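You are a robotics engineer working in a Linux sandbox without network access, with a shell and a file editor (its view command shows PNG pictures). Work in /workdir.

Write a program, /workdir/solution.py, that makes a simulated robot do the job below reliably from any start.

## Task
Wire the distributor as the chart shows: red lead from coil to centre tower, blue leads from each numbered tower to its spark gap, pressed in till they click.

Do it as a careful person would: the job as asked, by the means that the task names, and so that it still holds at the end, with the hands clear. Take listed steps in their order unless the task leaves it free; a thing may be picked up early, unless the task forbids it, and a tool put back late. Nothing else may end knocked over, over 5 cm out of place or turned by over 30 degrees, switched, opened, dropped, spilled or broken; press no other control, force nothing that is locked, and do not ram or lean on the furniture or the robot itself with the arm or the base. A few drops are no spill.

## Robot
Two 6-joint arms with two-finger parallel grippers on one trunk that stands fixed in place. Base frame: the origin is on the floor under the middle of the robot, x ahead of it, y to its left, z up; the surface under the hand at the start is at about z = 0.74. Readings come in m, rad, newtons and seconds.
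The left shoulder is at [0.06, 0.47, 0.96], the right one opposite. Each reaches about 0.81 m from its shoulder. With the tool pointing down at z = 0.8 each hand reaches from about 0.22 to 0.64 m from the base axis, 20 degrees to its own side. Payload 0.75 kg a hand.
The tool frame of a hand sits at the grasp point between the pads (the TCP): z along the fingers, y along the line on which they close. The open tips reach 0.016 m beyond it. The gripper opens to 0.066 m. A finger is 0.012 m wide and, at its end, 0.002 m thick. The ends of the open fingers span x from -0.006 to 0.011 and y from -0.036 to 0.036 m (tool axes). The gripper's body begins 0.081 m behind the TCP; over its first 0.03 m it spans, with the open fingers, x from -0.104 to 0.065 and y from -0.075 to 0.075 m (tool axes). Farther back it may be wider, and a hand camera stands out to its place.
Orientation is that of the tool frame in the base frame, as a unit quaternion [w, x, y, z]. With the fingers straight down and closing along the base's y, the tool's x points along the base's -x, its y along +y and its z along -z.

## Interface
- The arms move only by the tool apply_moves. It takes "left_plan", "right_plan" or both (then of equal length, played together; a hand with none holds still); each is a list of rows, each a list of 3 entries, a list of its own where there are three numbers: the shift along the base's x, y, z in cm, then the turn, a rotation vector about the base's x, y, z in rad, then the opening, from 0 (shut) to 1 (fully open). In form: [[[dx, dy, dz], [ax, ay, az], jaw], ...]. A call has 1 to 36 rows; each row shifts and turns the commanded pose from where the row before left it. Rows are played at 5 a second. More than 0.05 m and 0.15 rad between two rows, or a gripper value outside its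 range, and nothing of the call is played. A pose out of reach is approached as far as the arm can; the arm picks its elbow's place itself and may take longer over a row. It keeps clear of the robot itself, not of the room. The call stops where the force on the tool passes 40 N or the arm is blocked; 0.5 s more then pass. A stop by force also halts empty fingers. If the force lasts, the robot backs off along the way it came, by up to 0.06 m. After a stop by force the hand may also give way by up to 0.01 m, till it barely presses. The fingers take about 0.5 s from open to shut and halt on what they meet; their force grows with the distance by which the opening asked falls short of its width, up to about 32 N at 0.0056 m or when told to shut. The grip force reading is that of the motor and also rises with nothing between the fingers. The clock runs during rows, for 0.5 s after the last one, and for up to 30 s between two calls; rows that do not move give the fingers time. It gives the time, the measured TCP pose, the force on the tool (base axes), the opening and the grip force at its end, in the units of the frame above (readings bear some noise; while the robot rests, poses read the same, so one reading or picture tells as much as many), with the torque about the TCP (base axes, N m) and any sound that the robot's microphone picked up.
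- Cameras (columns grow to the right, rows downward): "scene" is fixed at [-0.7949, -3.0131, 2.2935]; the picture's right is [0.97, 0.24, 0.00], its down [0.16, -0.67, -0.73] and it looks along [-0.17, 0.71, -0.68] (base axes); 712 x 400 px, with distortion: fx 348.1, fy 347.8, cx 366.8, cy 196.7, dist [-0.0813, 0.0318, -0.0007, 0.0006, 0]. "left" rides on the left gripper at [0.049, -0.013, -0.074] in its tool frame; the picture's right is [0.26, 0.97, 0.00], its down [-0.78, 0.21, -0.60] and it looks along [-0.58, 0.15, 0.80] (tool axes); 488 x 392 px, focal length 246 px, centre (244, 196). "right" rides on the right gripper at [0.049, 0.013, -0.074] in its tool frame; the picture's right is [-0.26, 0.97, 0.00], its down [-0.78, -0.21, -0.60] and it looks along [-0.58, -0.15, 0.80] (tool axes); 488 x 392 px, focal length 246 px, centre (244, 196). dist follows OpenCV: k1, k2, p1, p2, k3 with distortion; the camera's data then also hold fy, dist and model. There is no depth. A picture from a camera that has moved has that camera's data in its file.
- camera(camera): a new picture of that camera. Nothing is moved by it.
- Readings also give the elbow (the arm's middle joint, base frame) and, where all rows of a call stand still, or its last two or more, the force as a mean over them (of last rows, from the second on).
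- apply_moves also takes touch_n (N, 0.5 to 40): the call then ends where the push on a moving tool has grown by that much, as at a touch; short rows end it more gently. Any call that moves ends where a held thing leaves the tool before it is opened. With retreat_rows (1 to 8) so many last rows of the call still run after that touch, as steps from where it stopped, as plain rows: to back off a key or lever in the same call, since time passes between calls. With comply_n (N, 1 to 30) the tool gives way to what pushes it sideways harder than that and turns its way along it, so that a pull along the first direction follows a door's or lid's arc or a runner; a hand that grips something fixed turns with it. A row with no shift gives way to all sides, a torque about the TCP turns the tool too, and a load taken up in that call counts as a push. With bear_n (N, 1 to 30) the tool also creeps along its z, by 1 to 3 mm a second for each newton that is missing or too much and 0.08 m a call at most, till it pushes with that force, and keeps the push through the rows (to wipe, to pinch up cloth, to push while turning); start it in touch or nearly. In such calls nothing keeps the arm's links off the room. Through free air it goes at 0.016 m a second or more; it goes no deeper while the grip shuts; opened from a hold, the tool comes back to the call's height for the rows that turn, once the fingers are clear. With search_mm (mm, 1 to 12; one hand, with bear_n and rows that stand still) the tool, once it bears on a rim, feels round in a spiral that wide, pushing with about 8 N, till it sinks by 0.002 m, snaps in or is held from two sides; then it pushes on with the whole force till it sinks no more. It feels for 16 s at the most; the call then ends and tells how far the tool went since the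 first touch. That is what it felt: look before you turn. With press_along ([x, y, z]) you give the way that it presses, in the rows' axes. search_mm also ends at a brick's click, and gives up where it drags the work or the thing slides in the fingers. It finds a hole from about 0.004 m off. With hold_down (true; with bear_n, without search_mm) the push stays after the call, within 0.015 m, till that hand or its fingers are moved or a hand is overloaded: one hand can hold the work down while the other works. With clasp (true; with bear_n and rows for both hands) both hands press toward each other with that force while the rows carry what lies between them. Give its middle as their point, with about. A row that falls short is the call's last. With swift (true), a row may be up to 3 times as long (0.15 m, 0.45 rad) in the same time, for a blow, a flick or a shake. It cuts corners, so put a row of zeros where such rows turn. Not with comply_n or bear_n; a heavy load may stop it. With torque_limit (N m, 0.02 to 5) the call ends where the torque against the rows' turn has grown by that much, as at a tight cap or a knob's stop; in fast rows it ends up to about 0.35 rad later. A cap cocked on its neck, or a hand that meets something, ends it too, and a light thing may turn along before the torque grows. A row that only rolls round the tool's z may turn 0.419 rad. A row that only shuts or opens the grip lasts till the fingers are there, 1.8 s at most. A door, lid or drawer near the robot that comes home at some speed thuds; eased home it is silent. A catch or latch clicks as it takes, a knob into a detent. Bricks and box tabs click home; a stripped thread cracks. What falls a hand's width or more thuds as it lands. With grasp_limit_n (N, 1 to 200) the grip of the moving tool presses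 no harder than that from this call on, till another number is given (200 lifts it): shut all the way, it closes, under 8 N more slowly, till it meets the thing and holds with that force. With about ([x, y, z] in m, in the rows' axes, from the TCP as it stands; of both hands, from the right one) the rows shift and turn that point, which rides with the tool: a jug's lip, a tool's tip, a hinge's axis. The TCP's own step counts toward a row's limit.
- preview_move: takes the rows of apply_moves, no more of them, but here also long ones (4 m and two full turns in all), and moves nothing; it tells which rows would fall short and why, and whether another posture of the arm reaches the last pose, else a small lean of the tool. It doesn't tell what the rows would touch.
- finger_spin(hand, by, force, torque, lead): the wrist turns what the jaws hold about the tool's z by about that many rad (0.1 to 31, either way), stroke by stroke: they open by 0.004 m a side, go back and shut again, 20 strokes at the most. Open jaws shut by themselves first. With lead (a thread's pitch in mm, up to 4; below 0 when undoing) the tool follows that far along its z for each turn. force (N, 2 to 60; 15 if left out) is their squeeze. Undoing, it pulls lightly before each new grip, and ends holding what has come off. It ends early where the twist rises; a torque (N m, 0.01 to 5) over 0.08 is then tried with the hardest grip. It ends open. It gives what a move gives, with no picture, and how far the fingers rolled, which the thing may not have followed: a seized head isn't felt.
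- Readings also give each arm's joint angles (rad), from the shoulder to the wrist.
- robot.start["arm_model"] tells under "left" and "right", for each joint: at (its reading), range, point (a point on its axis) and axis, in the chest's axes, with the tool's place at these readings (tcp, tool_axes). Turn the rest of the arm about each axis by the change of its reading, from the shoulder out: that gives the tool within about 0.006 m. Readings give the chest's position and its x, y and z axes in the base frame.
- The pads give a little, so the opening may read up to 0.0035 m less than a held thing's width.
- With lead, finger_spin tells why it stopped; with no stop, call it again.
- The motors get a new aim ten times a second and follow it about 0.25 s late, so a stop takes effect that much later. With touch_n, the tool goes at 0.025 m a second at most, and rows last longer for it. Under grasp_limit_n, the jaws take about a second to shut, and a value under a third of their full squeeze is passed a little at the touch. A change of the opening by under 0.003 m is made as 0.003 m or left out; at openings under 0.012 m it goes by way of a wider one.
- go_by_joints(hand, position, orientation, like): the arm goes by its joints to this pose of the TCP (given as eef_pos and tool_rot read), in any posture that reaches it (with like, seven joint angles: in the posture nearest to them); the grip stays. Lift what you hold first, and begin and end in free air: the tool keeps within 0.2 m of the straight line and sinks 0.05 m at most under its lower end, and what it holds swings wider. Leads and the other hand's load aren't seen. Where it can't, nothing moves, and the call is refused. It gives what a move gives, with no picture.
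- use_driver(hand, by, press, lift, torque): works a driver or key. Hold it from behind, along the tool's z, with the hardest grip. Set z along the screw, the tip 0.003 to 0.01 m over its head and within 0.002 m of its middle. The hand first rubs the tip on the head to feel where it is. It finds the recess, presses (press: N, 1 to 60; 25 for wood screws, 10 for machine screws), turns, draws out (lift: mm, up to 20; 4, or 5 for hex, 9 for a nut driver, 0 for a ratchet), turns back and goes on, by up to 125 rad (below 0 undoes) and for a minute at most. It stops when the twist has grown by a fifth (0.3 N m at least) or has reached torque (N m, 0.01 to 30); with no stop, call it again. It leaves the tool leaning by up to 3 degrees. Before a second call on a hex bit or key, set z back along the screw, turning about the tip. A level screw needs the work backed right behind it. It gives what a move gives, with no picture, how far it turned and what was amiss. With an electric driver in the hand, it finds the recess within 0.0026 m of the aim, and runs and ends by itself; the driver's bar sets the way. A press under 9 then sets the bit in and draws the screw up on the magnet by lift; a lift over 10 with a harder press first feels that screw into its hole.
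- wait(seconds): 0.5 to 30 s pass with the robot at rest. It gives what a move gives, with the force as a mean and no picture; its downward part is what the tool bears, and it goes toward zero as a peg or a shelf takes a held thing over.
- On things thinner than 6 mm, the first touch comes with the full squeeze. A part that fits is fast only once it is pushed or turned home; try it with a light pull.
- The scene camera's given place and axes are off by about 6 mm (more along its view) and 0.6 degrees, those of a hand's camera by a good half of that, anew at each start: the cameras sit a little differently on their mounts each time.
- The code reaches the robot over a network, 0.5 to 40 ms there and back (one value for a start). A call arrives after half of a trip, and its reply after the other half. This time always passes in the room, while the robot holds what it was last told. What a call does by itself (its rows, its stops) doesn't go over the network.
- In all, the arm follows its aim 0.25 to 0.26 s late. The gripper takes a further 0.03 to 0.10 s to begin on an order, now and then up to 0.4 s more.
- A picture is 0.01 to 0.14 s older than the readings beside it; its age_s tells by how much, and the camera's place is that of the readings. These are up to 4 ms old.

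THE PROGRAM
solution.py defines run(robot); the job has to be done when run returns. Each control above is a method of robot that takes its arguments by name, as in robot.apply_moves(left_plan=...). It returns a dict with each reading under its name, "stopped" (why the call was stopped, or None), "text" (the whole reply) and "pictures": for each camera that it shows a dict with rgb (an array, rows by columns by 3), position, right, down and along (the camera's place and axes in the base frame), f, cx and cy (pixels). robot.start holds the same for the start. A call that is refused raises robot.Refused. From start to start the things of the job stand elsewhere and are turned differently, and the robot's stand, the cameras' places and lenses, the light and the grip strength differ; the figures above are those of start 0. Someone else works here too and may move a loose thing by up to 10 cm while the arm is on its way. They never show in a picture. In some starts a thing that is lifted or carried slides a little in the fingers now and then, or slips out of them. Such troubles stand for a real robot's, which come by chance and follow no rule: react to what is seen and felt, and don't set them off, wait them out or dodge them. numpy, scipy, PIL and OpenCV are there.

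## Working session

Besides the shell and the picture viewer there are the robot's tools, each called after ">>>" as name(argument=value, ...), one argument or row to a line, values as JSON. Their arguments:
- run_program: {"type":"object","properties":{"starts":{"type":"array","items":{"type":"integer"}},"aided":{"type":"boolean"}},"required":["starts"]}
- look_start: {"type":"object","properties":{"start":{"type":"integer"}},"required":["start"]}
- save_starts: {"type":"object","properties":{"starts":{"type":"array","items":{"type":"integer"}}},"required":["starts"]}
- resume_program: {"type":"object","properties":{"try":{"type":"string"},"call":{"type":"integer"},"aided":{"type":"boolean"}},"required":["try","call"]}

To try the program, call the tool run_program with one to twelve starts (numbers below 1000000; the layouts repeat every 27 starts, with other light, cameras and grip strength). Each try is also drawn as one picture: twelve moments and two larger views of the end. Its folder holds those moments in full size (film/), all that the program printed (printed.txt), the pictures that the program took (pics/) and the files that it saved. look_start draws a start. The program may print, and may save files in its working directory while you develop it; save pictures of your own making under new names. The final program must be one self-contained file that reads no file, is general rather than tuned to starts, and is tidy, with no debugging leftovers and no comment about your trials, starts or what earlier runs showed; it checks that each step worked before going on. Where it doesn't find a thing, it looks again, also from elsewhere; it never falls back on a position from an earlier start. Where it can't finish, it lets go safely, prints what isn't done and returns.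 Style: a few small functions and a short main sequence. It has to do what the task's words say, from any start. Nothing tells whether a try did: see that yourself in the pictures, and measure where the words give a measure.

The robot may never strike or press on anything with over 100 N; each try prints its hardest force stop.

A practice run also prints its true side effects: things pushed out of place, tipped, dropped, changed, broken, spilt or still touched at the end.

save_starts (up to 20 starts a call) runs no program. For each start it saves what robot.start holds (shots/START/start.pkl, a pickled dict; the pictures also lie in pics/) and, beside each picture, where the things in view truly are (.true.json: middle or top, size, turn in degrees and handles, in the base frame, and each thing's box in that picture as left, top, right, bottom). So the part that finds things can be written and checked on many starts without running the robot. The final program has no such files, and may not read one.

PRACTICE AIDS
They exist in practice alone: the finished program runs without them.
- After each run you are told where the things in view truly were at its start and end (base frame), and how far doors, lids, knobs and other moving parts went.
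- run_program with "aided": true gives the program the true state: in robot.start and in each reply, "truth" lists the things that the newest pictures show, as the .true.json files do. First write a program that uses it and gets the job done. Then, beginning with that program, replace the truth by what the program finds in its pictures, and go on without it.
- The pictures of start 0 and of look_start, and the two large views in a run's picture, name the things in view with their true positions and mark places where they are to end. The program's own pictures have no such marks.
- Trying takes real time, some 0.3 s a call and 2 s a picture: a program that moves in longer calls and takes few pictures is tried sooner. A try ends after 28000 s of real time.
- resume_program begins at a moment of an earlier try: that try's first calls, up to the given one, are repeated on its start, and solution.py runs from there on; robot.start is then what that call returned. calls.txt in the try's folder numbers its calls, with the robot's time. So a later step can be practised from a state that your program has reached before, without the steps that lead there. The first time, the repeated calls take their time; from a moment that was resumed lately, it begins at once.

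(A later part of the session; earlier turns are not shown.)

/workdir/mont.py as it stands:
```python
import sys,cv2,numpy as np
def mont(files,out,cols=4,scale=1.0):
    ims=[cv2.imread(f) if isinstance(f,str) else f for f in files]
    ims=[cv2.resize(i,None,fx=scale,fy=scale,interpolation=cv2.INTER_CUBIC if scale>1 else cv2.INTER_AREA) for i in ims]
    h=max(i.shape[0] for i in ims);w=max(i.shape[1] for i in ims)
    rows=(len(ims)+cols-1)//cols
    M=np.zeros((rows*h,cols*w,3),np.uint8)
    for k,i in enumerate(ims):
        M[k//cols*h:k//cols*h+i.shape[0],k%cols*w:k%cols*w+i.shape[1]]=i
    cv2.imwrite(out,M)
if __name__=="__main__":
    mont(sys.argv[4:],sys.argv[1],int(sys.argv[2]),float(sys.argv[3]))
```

```bash
cd /workdir && cat src/h_plug.py src/i_main.py dev/tail.py mk.sh dev/s.sh
```

```text
# ---------------------------------------------------------------- plugging a boot in

Entry = namedtuple("Entry", "cost socket heading way")


def way_back(point, entry, distance):
    """A point on the way out from a socket: first off the boot, then along the entry's way."""
    return point - 0.02 * level(entry.heading) - distance * level(entry.way) + (0.007 + 0.2 * distance) * EZ


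def entries(bench, arm, held, name, headings=None):
    """For each heading of the hand at a socket, how awkward it is and the best way to come and go."""
    widest = 65 if name == "tower 1" else 115      # from farther round, lead 1 would be wound about the red one
    for heading in bench.heading(arm, np.arange(-10, widest + 1, 5)) if headings is None else headings:
        point, axes = upright_pose(held, bench.board.socket(name) - PIN * EZ, heading)
        cost = max(bench.strain(arm, point + z * EZ, axes, 0.022) for z in (0, 0.03)) + 2 * bench.failures(name, heading, 0.2)
        ways = [Entry(cost, name, heading, heading + veer) for veer in (0, 0.4, -0.4, 0.8, -0.8)]
        yield ways[0] if cost > 20 else min(entry._replace(cost=cost + 0.5 * abs(entry.way - heading) + sum(
            min(bench.strain(arm, way_back(point, entry, distance), axes, 0.024), 12) / 4 for distance in (0.025, 0.05, 0.08, 0.11)))
            for entry in ways)


def onward_costs(bench, arm, name):
    """For each slant of the grip, how awkward a socket is to reach and from which heading."""
    upright, costs = Boot(np.zeros(3), EZ), {}
    for tilt in TILTS:
        entry = min(entries(bench, arm, in_tool(upright, *grip_pose(upright, EX, tilt, 0.01)), name))
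        costs[tilt] = entry.cost + (TILT - tilt) / (8 * DEG), entry.heading
    return costs


def pin_offset(bench, arm, name):
    """From the socket's mouth to the pin's tip, and the turn that would set the boot upright."""
    view = bench.close_look(arm)
    boot = measure_held(arm, view)
    if view.agree < 25:
        raise Trouble(f"the {name} can't be made out")
    note('  off', ((boot.tip - bench.board.socket(name)) / MM).round(1), (boot.axis[:2] / DEG).round(1), int(view.agree), boot.agree)
    return boot.tip - bench.board.socket(name), np.cross(boot.axis, EZ)


def hover(bench, arm, name):
    """Brings the pin just above the socket's mouth, with the boot upright; gives its height."""
    for attempt in range(6):
        offset, spin = pin_offset(bench, arm, name)
        swing = arm.jacobian(arm.held.tip)[:, 1]
        miss = offset - 0.004 * swing / swing[2]
        if np.linalg.norm(spin) > 1.2 * DEG and attempt < 2:
            arm.lean(spin, arm.held.tip)
        elif attempt == 5 or np.hypot(*miss[:2]) < 1.2 * MM and abs(miss[2]) < 2.5 * MM:
            return offset[2]
        else:
            arm.shift(-miss * (1 if attempt < 2 else 0.7), arm.held.tip)


def enter(bench, arm, name):
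    """Sets the pin lightly on the socket and slides it, by sight, till it has dropped into the hole."""
    for _ in range(3):
        arm.lower(hover(bench, arm, name) + 0.007, arm.held.tip)
        note('lowered')
        for _ in range(7):
            offset, spin = pin_offset(bench, arm, name)
            aside = np.hypot(*offset[:2])
            if offset[2] < -2.5 * MM and aside < 2.5 * MM:
                return spin
            if aside > 7 * MM:
                break
            arm.shift(np.r_[-offset[:2], -0.0015 - max(offset[2], 0)], arm.held.tip)
        arm.relax()
        arm.shift((0.005 - min(offset[2], 0)) * EZ, arm.held.tip)
    raise Trouble(f"the pin did not find the {name}")


def press(arm):
    """Pushes straight down, ever harder and giving way to the sides, till just after the boot has snapped in."""
    start, snaps, forces = arm.q, arm.snaps, []
    with suppress(Trouble):
        for _ in range(20):
            last = arm.snaps > snaps
            step = arm.jacobian(arm.held.tip).T @ np.r_[0.5 * arm.force[:2], np.clip(arm.force[2] - 36, -4, 0)] / STIFFNESS
            step[3:] += 0.3 * (start - arm.q)[3:]
            arm.command([step / 2] * 2)
            forces.append(f'{arm.force[2]:.0f}/{np.hypot(*arm.force[:2]):.0f}' + '*' * (arm.snaps > snaps))
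            if last:
                break
    arm.relax()
    note('  press', *forces)


def push_home(bench, arm, name, spin):
    """Presses till the boot has been heard to snap in and is seen to sit deep."""
    snaps = arm.snaps
    for _ in range(3):
        if np.linalg.norm(spin) > 1.2 * DEG:
            arm.lean(spin, arm.held.tip)
        press(arm)
        offset, spin = pin_offset(bench, arm, name)
        if arm.snaps > snaps and offset[2] < -11 * MM:
            return
    raise Trouble(f"the boot did not snap into the {name}")


def withdraw(bench, arm, entry, distance):
    """Draws the hand back along an entry's way; where a lead has hooked it, it gives way and slips out sideways."""
    (point, axes), aside, gone = arm.pose(), level(entry.way + np.pi / 2), 0
    for _ in range(16):
        arm.go(*bench.nearly(arm, way_back(point, entry, gone), axes), 1, 1)
        if np.linalg.norm(arm.force) > 12:
            note('hooked', gone, arm.force)
            point, gone = point - 0.02 * np.sign(arm.force @ aside) * aside + 0.01 * EZ, max(gone - 0.02, 0)
        elif gone < distance:
            gone += 0.028
        else:
            return
    raise Trouble("a lead has hooked the hand")


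def plug(bench, arm, entry):
    """Plugs the held boot into a socket and lets go of it; gives the entry as it was made."""
    name, top = entry.socket, bench.board.socket(entry.socket)
    bench.choice = name, entry.heading
    point, axes = upright_pose(arm.held, top + 0.024 * EZ, entry.heading)
    bench.travel(arm, *bench.nearly(arm, way_back(point, entry, 0.11), axes))
    arm.feel_slack()
    measure_held(arm, bench.close_look(arm))
    entry = min(entries(bench, arm, arm.held, name, entry.heading + np.arange(-3, 4) * 3 * DEG),
                key=lambda other: other.cost + 3 * abs(other.heading - entry.heading))
    note('entry', name, 'cost', entry.cost, 'h', round(entry.heading / DEG), 'w', round(entry.way / DEG))
    point, axes = upright_pose(arm.held, top + 0.024 * EZ, entry.heading)
    for distance in (0.055, 0):
        arm.go(*bench.nearly(arm, way_back(point, entry, distance), axes), 1, 0.012)
    arm.go(point - 0.015 * EZ, axes, 0.6, 0.005)
    note('  force', arm.force)
    push_home(bench, arm, name, enter(bench, arm, name))
    bench.plugged += (name,)
    arm.release(0.024)
    return entry


# ---------------------------------------------------------------- one lead

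def choose_boot(bench, arm, lead, boots):
    """The lying boot, and the slant of the grip, that suit this lead best. A steep grip only serves to move a lead."""
    sides = partner_sides(boots)
    tilts = {0: 9, -20 * DEG: 10, **{tilt: cost for tilt, (cost, _) in onward_costs(bench, arm, lead.sockets[0]).items()}}
    choices = []
    for boot in boots:
        away = (boot.tip[1] - bench.board.origin[1]) * arm.side
        cost = (3 * (sides.get(boot) != lead.side) + 6 * boot.clutter + 4 * (1 - boot.agree) + 8 * boot.tip[0] + 10 * abs(away)
                + 20 * (away < 0.12 and arm is bench.left and lead.colour == "blue") + 4 * bench.failures("boot", boot.tip, 0.025))
        choices += [(cost + extra, table_grip(boot, tilt), boot, tilt) for tilt, extra in tilts.items()]
    note([(b.colour, b.at(.027)[:2], round(bearing(b.axis) / DEG), b.clutter, int(sides.get(b, 0))) for b in boots])
    return bench.easiest(arm, choices, 0.004, 0, 0.028)[2:]


def clear_board(bench, arm, colour):
    """Moves a lead that has fallen on the board to the table."""
    heading, middle = bench.heading(arm, 50), bench.board.world(np.array([-0.03, 0.05 * arm.side, 0.05]))
    take_loose(bench, arm, find_loose(bench, arm, middle, 0.19, colour, heading), dict.fromkeys(TILTS, (0, heading)))
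    arm.go(*bench.nearly(arm, np.r_[arm.pose()[0][:2], 1.02], arm.pose()[1]), 1, 0.03)
    put_down(bench, arm)


def fetch(bench, arm, lead):
    """Takes a lead by one of its boots."""
    due = sum(2 for other in LEADS[LEADS.index(lead):] if other[:2] == lead[:2])
    for x in (0.22, 0.22, 0.36, 0.22):
        bench.lying = boots_on_table(bench, arm, x)
        boots = [boot for boot in bench.lying if boot.colour == lead.colour]
        if len(boots) < due - 1 and bench.dropped:
            bench.dropped = False
            clear_board(bench, arm, lead.colour)
        elif boots:
            boot, tilt = choose_boot(bench, arm, lead, boots)
            note('chosen', boot.at(.027), round(tilt / DEG))
            bench.choice, bench.lying = ("boot", boot.tip), [other for other in bench.lying if other is not boot]
            pick_up(bench, arm, boot, tilt, bench.lying)
            if tilt > 0:
                return
            put_down(bench, arm)
    bench.dropped = True
    raise Trouble(f"no {lead.colour} lead can be taken")


def hanging_cost(bench, boot, entry, other):
    """How badly a free boot would hang: against the board, among the cables, or so that the lead must twist."""
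    top = bench.board.socket(entry.socket)
    leg = np.array([boot.at(s) for s in (0, 0.02, 0.04, 0.07, 0.11, 0.15)])
    twist = wrap(bearing(boot.at(0.054) - top) - bearing(bench.board.socket(other) - top))
    return (6 * ramp(bench.room(leg[:4], 0.004), 0.012, -0.008) + 1.2 * twist ** 2
            + 3 * sum(bench.snag(leg - distance * level(entry.way), 0.008) for distance in (0, 0.03, 0.06)))


def plan(bench, arm, lead, free):
    """The first socket and heading after which the free boot is best taken and plugged in, and where it will hang."""
    before, plans = bench.plugged, []
    for first, second in (lead.sockets, lead.sockets[::-1]):
        choices = []
        for entry in entries(bench, arm, arm.held, first):
            boot = carried(free, *upright_pose(arm.held, bench.board.socket(first) - PIN * EZ, entry.heading))
            choices.append((entry.cost + hanging_cost(bench, boot, entry, second) + 3 * ("tower" in first), entry, boot))
        bench.plugged = before + (first,)
        onward = onward_costs(bench, arm, second)
        for cost, entry, boot in sorted(choices)[:12]:
            plans.append((cost + loose_grip(bench, arm, boot, onward, 10).cost, entry, boot))
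        bench.plugged = before
    return min(plans)


def first_end(bench, arm, lead):
    fetch(bench, arm, lead)
    cost, entry, bench.expected = plan(bench, arm, lead, free_boot(bench, arm, lead))
    note('plan', entry.socket, round(entry.heading / DEG), 'cost', cost, (bench.board.local(bench.expected.at(0.027)) / MM).round(), bench.expected.axis.round(2))
    if not bench.failed and cost > plan(bench, arm, lead, usual_free_boot(arm.held, lead))[0] + 7:
        put_down(bench, arm)
        raise Trouble("the lead hangs awkwardly from this boot")
    withdraw(bench, arm, plug(bench, arm, entry), 0.05)


def second_end(bench, arm, lead, name):
    onward = onward_costs(bench, arm, name)
    toward, middle = loose_grip(bench, arm, bench.expected, onward).toward, bench.expected.at(0.027)
    heading = bearing(toward + 0.3 * level(onward[TILT][1]))
    bench.expected = find_loose(bench, arm, middle, min(0.1 + 0.02 * len(bench.failed), 0.16), lead.colour, heading)
    take_loose(bench, arm, bench.expected, onward)
    withdraw(bench, arm, plug(bench, arm, min(entries(bench, arm, arm.held, name))), 0.13)


def back_out(bench, arm, tethered):
    """After a mishap: puts a boot that is still held back, frees the hand and parks it."""
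    bench.failed.append(bench.choice)
    with suppress(Trouble):
        arm.relax()
        if arm.held is not None and arm.has_boot():
            point, axes = arm.pose()
            if np.linalg.norm(point - arm.taken_at[0]) > 0.015:
                arm.go(*bench.nearly(arm, point + 0.035 * EZ, axes), 0.5, 1)
                bench.travel(arm, *arm.taken_at) if tethered else put_down(bench, arm)
        elif arm.held is not None:
            bench.dropped = True
    for veer in (0, 0.8, -0.8):
        with suppress(Trouble):
            arm.release(max(arm.opening, 0.026))
            axes = arm.pose()[1]
            heading = bearing(axes[:, 2] - axes[:, 0])
            if bench.room(*arm.balls(*arm.pose(), arm.opening)) < 0.06:
                arm.go(*bench.nearly(arm, arm.pose()[0] - 0.015 * axes[:, 2], axes), 0.7, 1)
                withdraw(bench, arm, Entry(0, None, heading, heading - veer * arm.side), 0.08)
            bench.park(bench.left)
            return bench.park(bench.right)


def wire(bench, lead):
    """Plugs in both ends of a lead, starting again from what is found after each mishap."""
    arm, bench.failed = getattr(bench, lead.hand), []
    for _ in range(TRIES):
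        try:
            if not set(lead.sockets) & set(bench.plugged):
                mark(bench, lead)
                first_end(bench, arm, lead)
            for name in set(lead.sockets) - set(bench.plugged):
                mark(bench, lead)
                second_end(bench, arm, lead, name)
            return bench.park(arm)
        except Trouble as trouble:
            oops(trouble)
            back_out(bench, arm, bool(set(lead.sockets) & set(bench.plugged)))


def run(robot):
    bench = Bench(robot)
    try:
        bench.survey()
        for lead in LEADS:
            wire(bench, lead)
    except Trouble as trouble:
        print(f"Stopped: {trouble}")
    empty = [name for name in SOCKETS if name not in bench.plugged]
    print(f"Not wired: {', '.join(empty)}" if empty else "All five leads are in.")

# ---- development only
import pickle, sys, traceback
np.set_printoptions(precision=3, suppress=True, linewidth=220, floatmode='maxprec')
LOG = []; CALLS = [0]; TRUTH = [None]; VIEWS = []
def fmt(x):
    if isinstance(x, np.ndarray): return str(x.round(1 if np.abs(x).max() > 1.5 else 3))
    if isinstance(x, (float, np.floating)): return f'{x:.2f}'
    if isinstance(x, (list, tuple)): return '(' + ' '.join(map(fmt, x)) + ')'
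    return str(x)
OUT = open('notes.txt', 'w')
def note(*a):
    OUT.write(f'c{CALLS[0]} p{len(LOG) - 1} ' + ' '.join(map(fmt, a)) + '\n'); OUT.flush()
class Spy:
    def __init__(s, robot): s.robot = robot; s.start = robot.start; s.Refused = robot.Refused
    def __getattr__(s, k):
        def f(**kw):
            CALLS[0] += 1; r = getattr(s.robot, k)(**kw); TRUTH[0] = r.get('truth')
            extra = [l[:150] for l in r['text'].split('\n') if not l.startswith(('left_', 'right_', 'chest', 'time', 'stops so far')) and 'joints allow' not in l and l != 'heard: snap']
            if k == 'camera': s.last = r['pictures'][kw['camera']]
            elif extra or r['stopped']: note('!!', extra)
            return r
        return f
_look = Arm.look
def look(self):
    v = _look(self); rgb = self.robot.last['rgb']
    LOG.append(dict(jpg=cv2.imencode('.jpg', rgb, [1, 97])[1], arm=self.name, tag=sys._getframe(1).f_code.co_name + '/' + sys._getframe(2).f_code.co_name, eye0=v.eye, axes0=v.axes, f=v.f,
                    reading=self.reading, errors=self.errors, mount=self.mount, truth=TRUTH[0], call=CALLS[0], width=self.width, fits=[], view=v.__dict__,
                    board=None if BENCH[0].board is None else (*BENCH[0].board.origin[:2], BENCH[0].board.yaw)))
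    v.log = LOG[-1]
    for old in LOG[:-6]:
        if 'view' in old: d = old.pop('view'); old.update(eye=d['eye'], axes=d['axes'])
    return v
Arm.look = look
_fitted = Boot.fitted
def fitted(self, views, *a, **k):
    b = _fitted(self, views, *a, **k); views[0].log['fits'].append((b.tip, b.axis, b.agree)); return b
Boot.fitted = fitted
BENCH = [None]
_init = Bench.__init__
def init(self, robot): BENCH[0] = self; _init(self, robot)
Bench.__init__ = init
STATES = {}
TRIES = 4
def mark(bench, lead):
    arm = getattr(bench, lead.hand); note('=====', LEADS.index(lead), len(bench.plugged), arm.reply['time'])
    keep = lambda o, skip: {k: v for k, v in o.__dict__.items() if k not in skip}; e = bench.expected
    STATES[CALLS[0]] = dict(lead=LEADS.index(lead), board=(*bench.board.origin[:2], bench.board.yaw), plugged=bench.plugged, expected=e and (e.tip, e.axis, e.colour),
        lying=[(b.tip, b.axis, b.colour) for b in bench.lying], arms={n: pickle.loads(pickle.dumps(keep(getattr(bench, n), ('robot', 'reply', 'held')))) for n in ('left', 'right')})
    pickle.dump(STATES, open('states.pkl', 'wb'))
def oops(trouble):
    tb = traceback.extract_tb(sys.exc_info()[2]); note('OOPS', str(trouble)[:60], '/'.join(f.name for f in tb[1:]))
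    bench = BENCH[0]; arm = sys._getframe(1).f_locals['arm']; other = bench.left if arm is bench.right else bench.right
    if np.linalg.norm(other.pose()[0] - bench.park_pose(other)[0]) < .05 and np.linalg.norm(arm.pose()[0] - bench.board.origin) < .3:
        with suppress(Trouble):
            bench.aim_at(other, bench.board.world(np.array([-.02, 0, .15])), bench.heading(other, 65), 45 * DEG, .45); observe(other); bench.travel(other, *bench.park_pose(other), 2)
def observe(arm): arm.look(); note('observed')
def resumed(robot):
    import base64
    st = pickle.loads(base64.b64decode(RESUME)); bench = Bench(robot); bench.board = Board(*st['board']); bench.plugged = st['plugged']; bench.lying = [Boot(*b) for b in st['lying']]
    bench.expected = st['expected'] and Boot(*st['expected'])
    for n, d in st['arms'].items(): getattr(bench, n).__dict__.update(d)
    for lead in LEADS[st['lead']:st['lead'] + COUNT]: wire(bench, lead)
    print(bench.plugged)
_run = resumed if 'RESUME' in globals() else run
def run(robot):
    try: _run(Spy(robot))
    except Exception: note('EXC', repr(sys.exc_info()[1])[:150], [f.name for f in traceback.extract_tb(sys.exc_info()[2])][2:], traceback.extract_tb(sys.exc_info()[2])[-1].lineno); print(repr(sys.exc_info()[1])[:150])
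    for old in LOG:
        if 'view' in old: d = old.pop('view'); old.update(eye=d['eye'], axes=d['axes'])
    pickle.dump(LOG, open('log.pkl', 'wb'))
#!/bin/bash
# mk.sh [RUN call count]
cd /workdir && cat src/[a-y]_*.py > solution.py
if [ -n "$1" ]; then python -c "
import pickle,base64,sys
print('RESUME = %r\nCOUNT = ${3:-5}' % base64.b64encode(pickle.dumps(pickle.load(open('runs/$1/states.pkl','rb'))[$2])))" >> solution.py; fi
cat dev/tail.py >> solution.py && python -m py_compile solution.py && date
#!/bin/bash
# s.sh RUNPREFIX : one line per step of every start
for d in /workdir/runs/$1*; do echo "## $(basename $d)"; grep -E "${P:-free|plan|take|OOPS|hooked|EXC|observed}" $d/notes.txt | sed 's/  */ /g; s/\[ /[/g; s/ \]/]/g; s/\. / /g; s/\.\]/]/g; s/0\.\([0-9]\)/.\1/g' | cut -c1-${W:-120} | head -${N:-60}; done
```

View /workdir/start0/pics/000_left.png

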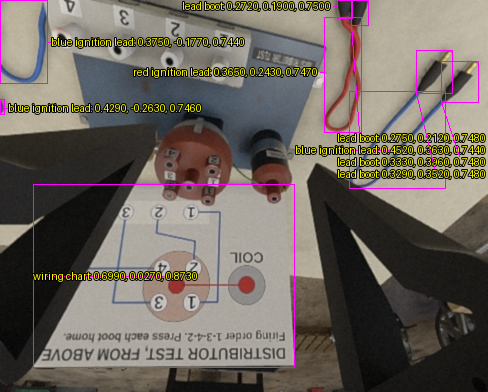

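```bash
cd /workdir && ls runs | tail -30 && ls runs/024_start17 && cat dev/v.py dev/t_plan2.py dev/lib.py && dev/s.sh 024
```

```text
016_start4
016_start5
016_start7
017_start7
018_start4
018_start5
018_start7
019_start11
019_start4
019_start5
019_start7
020_start11
020_start15
020_start4
020_start5
021_start5
022_start11
022_start15
022_start17
022_start4
022_start5
022_start7
023_start0
023_start12
023_start15
023_start17
023_start4
023_start7
024_start12
024_start17
calls.txt
film
film.png
log.pkl
notes.txt
pics
printed.txt
solution.py
states.pkl
# usage: v.py RUN idx[,idx|a-b...] cols scale
from lib import *
def load(d):
    d=sorted(glob.glob(f'/workdir/runs/{d}*'))[-1] if d!='-' else sorted(glob.glob('/workdir/runs/*'))[-1]
    return pickle.load(open(d+'/log.pkl','rb'))
def view(l,fitted=True):
    A=l['axes' if fitted else 'axes0']
    return View(dict(rgb=cv2.imdecode(l['jpg'],1),f=l['f'],cx=244,cy=196,position=l['eye' if fitted else 'eye0'],right=A[:,0],down=A[:,1],along=A[:,2]))
if __name__=='__main__':
    log=load(sys.argv[1]); ids=[]
    for a in sys.argv[2].split(','): ids+=list(range(int(a.split('-')[0]),min(int(a.split('-')[-1])+1,len(log))))
    k=float(sys.argv[4]) if len(sys.argv)>4 else 1; ims=[]
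    for i in ids:
        l=log[i]; v=view(l); im=canvas(v,max(k,1),f"{i}{l['arm'][0]} {l['tag']}")
        if l['board'] and not np.allclose(l['eye'],l['eye0']): dots(im,v,Board(*l['board']).edges(v)[0])
        for tip,axis,ag in l['fits']:
            if ag>.4 or len(l['fits'])<3:
                dots(im,v,Boot(tip,axis).edges(v.eye)[0],(255,255,0)); u,w=pix(im,v,tip)[0]; cv2.putText(im,f'{ag*100:.0f}',(u+6,w+10),0,.45,(0,0,255),1)
        ims.append(im)
    mont(ims,'/workdir/pics/a.png',int(sys.argv[3]),min(k,1))
from lib import *
class R:
    start={f'{n}_{k}':v for n in('left','right') for k,v in (('width',.066),('joint angles',[0,0,0,1,0,1,0]),('contact_force',[0,0,0]))}
up=Boot(np.zeros(3),EZ)
if __name__=='__main__':
  for x,y in ((.38,-.07),(.43,.08),(.48,.14)):
    b=Bench(R); b.board=Board(x,y,0)
    for lead in LEADS:
        a=getattr(b,lead.hand); pose=grip_pose(up,EX,38*DEG,.011); a.held=in_tool(up,*pose); row=[]; t=time.time()
        for side in (lead.side,-lead.side):
            free=in_tool(Boot(np.array([0,.055*side,-.045]),EZ),*pose)
            c,e,B=plan(b,a,lead,free); b.plugged+=(e.socket,); other=[n for n in lead.sockets if n!=e.socket][0]; on=onward_costs(b,a,other); g=loose_grip(b,a,B,on); b.plugged=b.plugged[:-1]
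            row.append(f'{c:4.1f} {e.socket[:7]:7} h{e.heading/DEG:4.0f} e{e.cost:.1f} B{(b.board.local(B.at(.027))/MM).round().astype(int)} grip {bearing(g.toward)/DEG:4.0f} t{g.tilt/DEG:.0f} {g.cost-on[g.tilt][0]:.1f} then {on[g.tilt][1]/DEG:4.0f} {on[g.tilt][0]:.1f}')
        print(' | '.join(row),f'{(time.time()-t)/2:.0f}s'); b.plugged+=lead.sockets
import os,sys,pickle,time,glob,json; sys.path[:0]=['/workdir/dev','/workdir']
exec(''.join(open(f).read() for f in sorted(glob.glob('/workdir/src/[a-y]_*.py'))))
from mont import mont
np.set_printoptions(precision=3,suppress=True,linewidth=170)
def canvas(v,k=1,tag=''):
    im=cv2.resize(np.ascontiguousarray((v.rgb*255).astype(np.uint8)[::-1,::-1,::-1]),None,fx=k,fy=k,interpolation=cv2.INTER_CUBIC)
    cv2.putText(im,tag,(3,16),0,0.55,(0,255,255),2); return im
def pix(im,v,P):
    k=im.shape[1]/488; return [(int((487.5-u)*k),int((391.5-w)*k)) for u,w in np.clip(v.project(np.atleast_2d(P)),-2000,2000)]
def dots(im,v,P,c=(0,255,0)):
    for u,w in pix(im,v,P):
        if im.shape[1]>600: cv2.circle(im,(u,w),1,c,-1)
        elif 0<=u<im.shape[1] and 0<=w<im.shape[0]: im[w,u]=c
note=lambda *a:None
def mark(im,v,b,text=''):
    a,c=pix(im,v,[b.tip,b.at(.054)]); cv2.line(im,a,c,(0,255,0) if b.colour=='blue' else (255,0,255),1); cv2.circle(im,a,3,(0,255,255)); cv2.putText(im,text,(a[0]-10,a[1]+14),0,0.4,(0,0,255))
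## 024_start12
c53 p16 free [27 -2 -13] [-.07 -.31 .95] True
c54 p16 plan coil -94 cost 4.54 [44 91 145] [-.3 .1 .95]
c92 p26 take [56 100 139] [-.29 .16 .94] cost 6.54 h -74 .24 38
c95 p27 OOPS the boot is not where it was expected second_end/take_loose/refind
c97 p28 observed
c123 p34 take [56 100 139] [-.3 .15 .94] cost 1.42 h -74 .24 38
c126 p35 OOPS the boot is not where it was expected second_end/take_loose/refind
c128 p36 observed
c154 p42 take [56 100 139] [-.3 .15 .94] cost 13.33 h -74 .24 38
c157 p43 OOPS the boot is not where it was expected second_end/take_loose/refind
c159 p44 observed
c175 p46 take [55 100 140] [-.32 .14 .94] cost 14.18 h 43 .15 38
c181 p49 OOPS there is no room for the fingers at the loose boot second_end/take_loose
c183 p50 observed
c221 p58 free [2 63 -86] [-.06 .25 .97] True
c222 p58 plan tower 1 -24 cost 19.45 [101 93 69] [.04 .25 .97]
c226 p58 OOPS something is in the left hand's way first_end/put_down/go
c228 p59 observed
c266 p67 free [7 58 -84] [-.01 .22 .97] True
c267 p67 plan tower 1 -24 cost 19.55 [104 86 71] [.08 .21 .97]
c302 p77 take [21 121 129] [.34 .06 .94] cost 3.21 h 0 -.34 30
c403 p109 free [-19 67 -99] [-.19 .25 .95] True
c404 p109 plan tower 2 41 cost 28.08 [-33 76 56] [-.31 .06 .95]
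c409 p109 OOPS the lead hangs awkwardly from this boot first_end
c439 p117 free [14 -40 -53] [.02 .38 .92] True
c440 p117 plan gap 2 76 cost 2.01 [-21 -22 39] [-.37 .11 .92]
c480 p128 take [-18 -27 40] [-.38 .13 .91] cost 9.12 h 106 -.25 38
c595 p168 free [44 -60 -102] [.11 -.22 .97] True
c596 p168 plan tower 3 11 cost 17.17 [126 -62 53] [.15 -.19 .97]
c599 p168 OOPS something is in the right hand's way first_end/put_down/go
c601 p169 observed
c637 p177 free [14 -70 -83] [.01 -.22 .98] True
c638 p177 plan tower 3 26 cost 1.64 [114 -68 72] [.11 -.19 .98]
c670 p184 take [118 -62 81] [.14 -.19 .97] cost 1.27 h 70 .14 38
c739 p201 free [-11 -71 -101] [-.09 -.28 .95] True
c740 p201 plan tower 4 -4 cost 2.73 [7 -81 54] [-.11 -.28 .95]
c744 p201 OOPS something is in the right hand's way first_end/put_down/go
c779 p209 free [-3 -65 -83] [-.04 -.22 .97] True
c780 p209 plan gap 4 61 cost 22.73 [-9 -166 9] [.18 -.14 .97]
c809 p217 take [-11 -167 29] [.21 -.06 .98] cost 1.48 h 78 .01 30
## 024_start17
c55 p17 free [7 -45 -29] [.01 -.2 .98] True
c56 p17 plan coil -63 cost 2.33 [11 92 129] [-.17 -.1 .98]
c93 p27 take [13 95 123] [-.17 -.12 .98] cost .62 h 5 .18 38
c168 p48 free [-1 65 -74] [-.02 .18 .98] True
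c169 p48 plan tower 1 -28 cost 17.91 [104 94 81] [.07 .17 .98]
c174 p48 OOPS the lead hangs awkwardly from this boot first_end
c203 p56 free [3 34 2] [-.03 -.54 .84] True
c204 p56 plan gap 1 -78 cost 4.31 [-29 31 94] [-.53 -.08 .84]
c233 p63 take [-54 46 72] [-.58 -.14 .8] cost 4.52 h -114 -.42 38
c301 p82 free [41 14 -4] [.12 .33 .93] True
c302 p82 plan gap 2 -8 cost 5.24 [-21 -18 88] [.17 .31 .93]
c346 p94 take [-63 -1 77] [.08 .23 .97] cost 11.78 h 89 -.23 30
c357 p98 OOPS the right arm did not get through its move (stopped in row 4 second_end/plug/travel/follow/command
c359 p99 observed
c382 p104 take [-63 -3 77] [.08 .17 .98] cost 12.75 h 89 -.17 38
c393 p108 OOPS the right arm did not get through its move (stopped in row 4 second_end/plug/travel/follow/command
c395 p109 observed
c421 p115 take [-63 -4 78] [.04 .18 .98] cost 11.91 h 89 -.18 38
c431 p119 OOPS the right arm did not get through its move (stopped in row 4 second_end/plug/travel/follow/command
c433 p120 observed
c462 p127 take [-64 -5 77] [-.01 .16 .99] cost 11.70 h 89 -.16 38
c473 p131 OOPS the right arm did not get through its move (stopped in row 4 second_end/plug/travel/follow/command
c475 p132 observed
c510 p140 free [6 -59 -81] [.01 -.2 .98] True
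c511 p140 plan tower 3 32 cost 12.39 [108 -59 74] [.11 -.16 .98]
c516 p140 OOPS the lead hangs awkwardly from this boot first_end
c546 p148 free [-3 -63 -86] [-.04 -.23 .97] True
c547 p148 plan tower 3 57 cost 11.71 [123 -50 69] [.17 -.16 .97]
c588 p162 take [133 -44 83] [.17 -.16 .97] cost 8.78 h 53 .03 38
c655 p181 free [-2 -66 -82] [-.07 -.25 .97] True
c656 p181 plan gap 4 62 cost 22.67 [-8 -166 10] [.19 -.18 .97]
c661 p181 OOPS the lead hangs awkwardly from this boot first_end
c692 p189 free [-6 -39 -6] [-.07 .6 .8] True
c693 p189 plan gap 4 102 cost 13.33 [-24 -130 86] [-.57 -.19 .8]
c727 p199 take [-50 -152 72] [-.5 -.13 .85] cost 1.65 h 132 -.27 30
```

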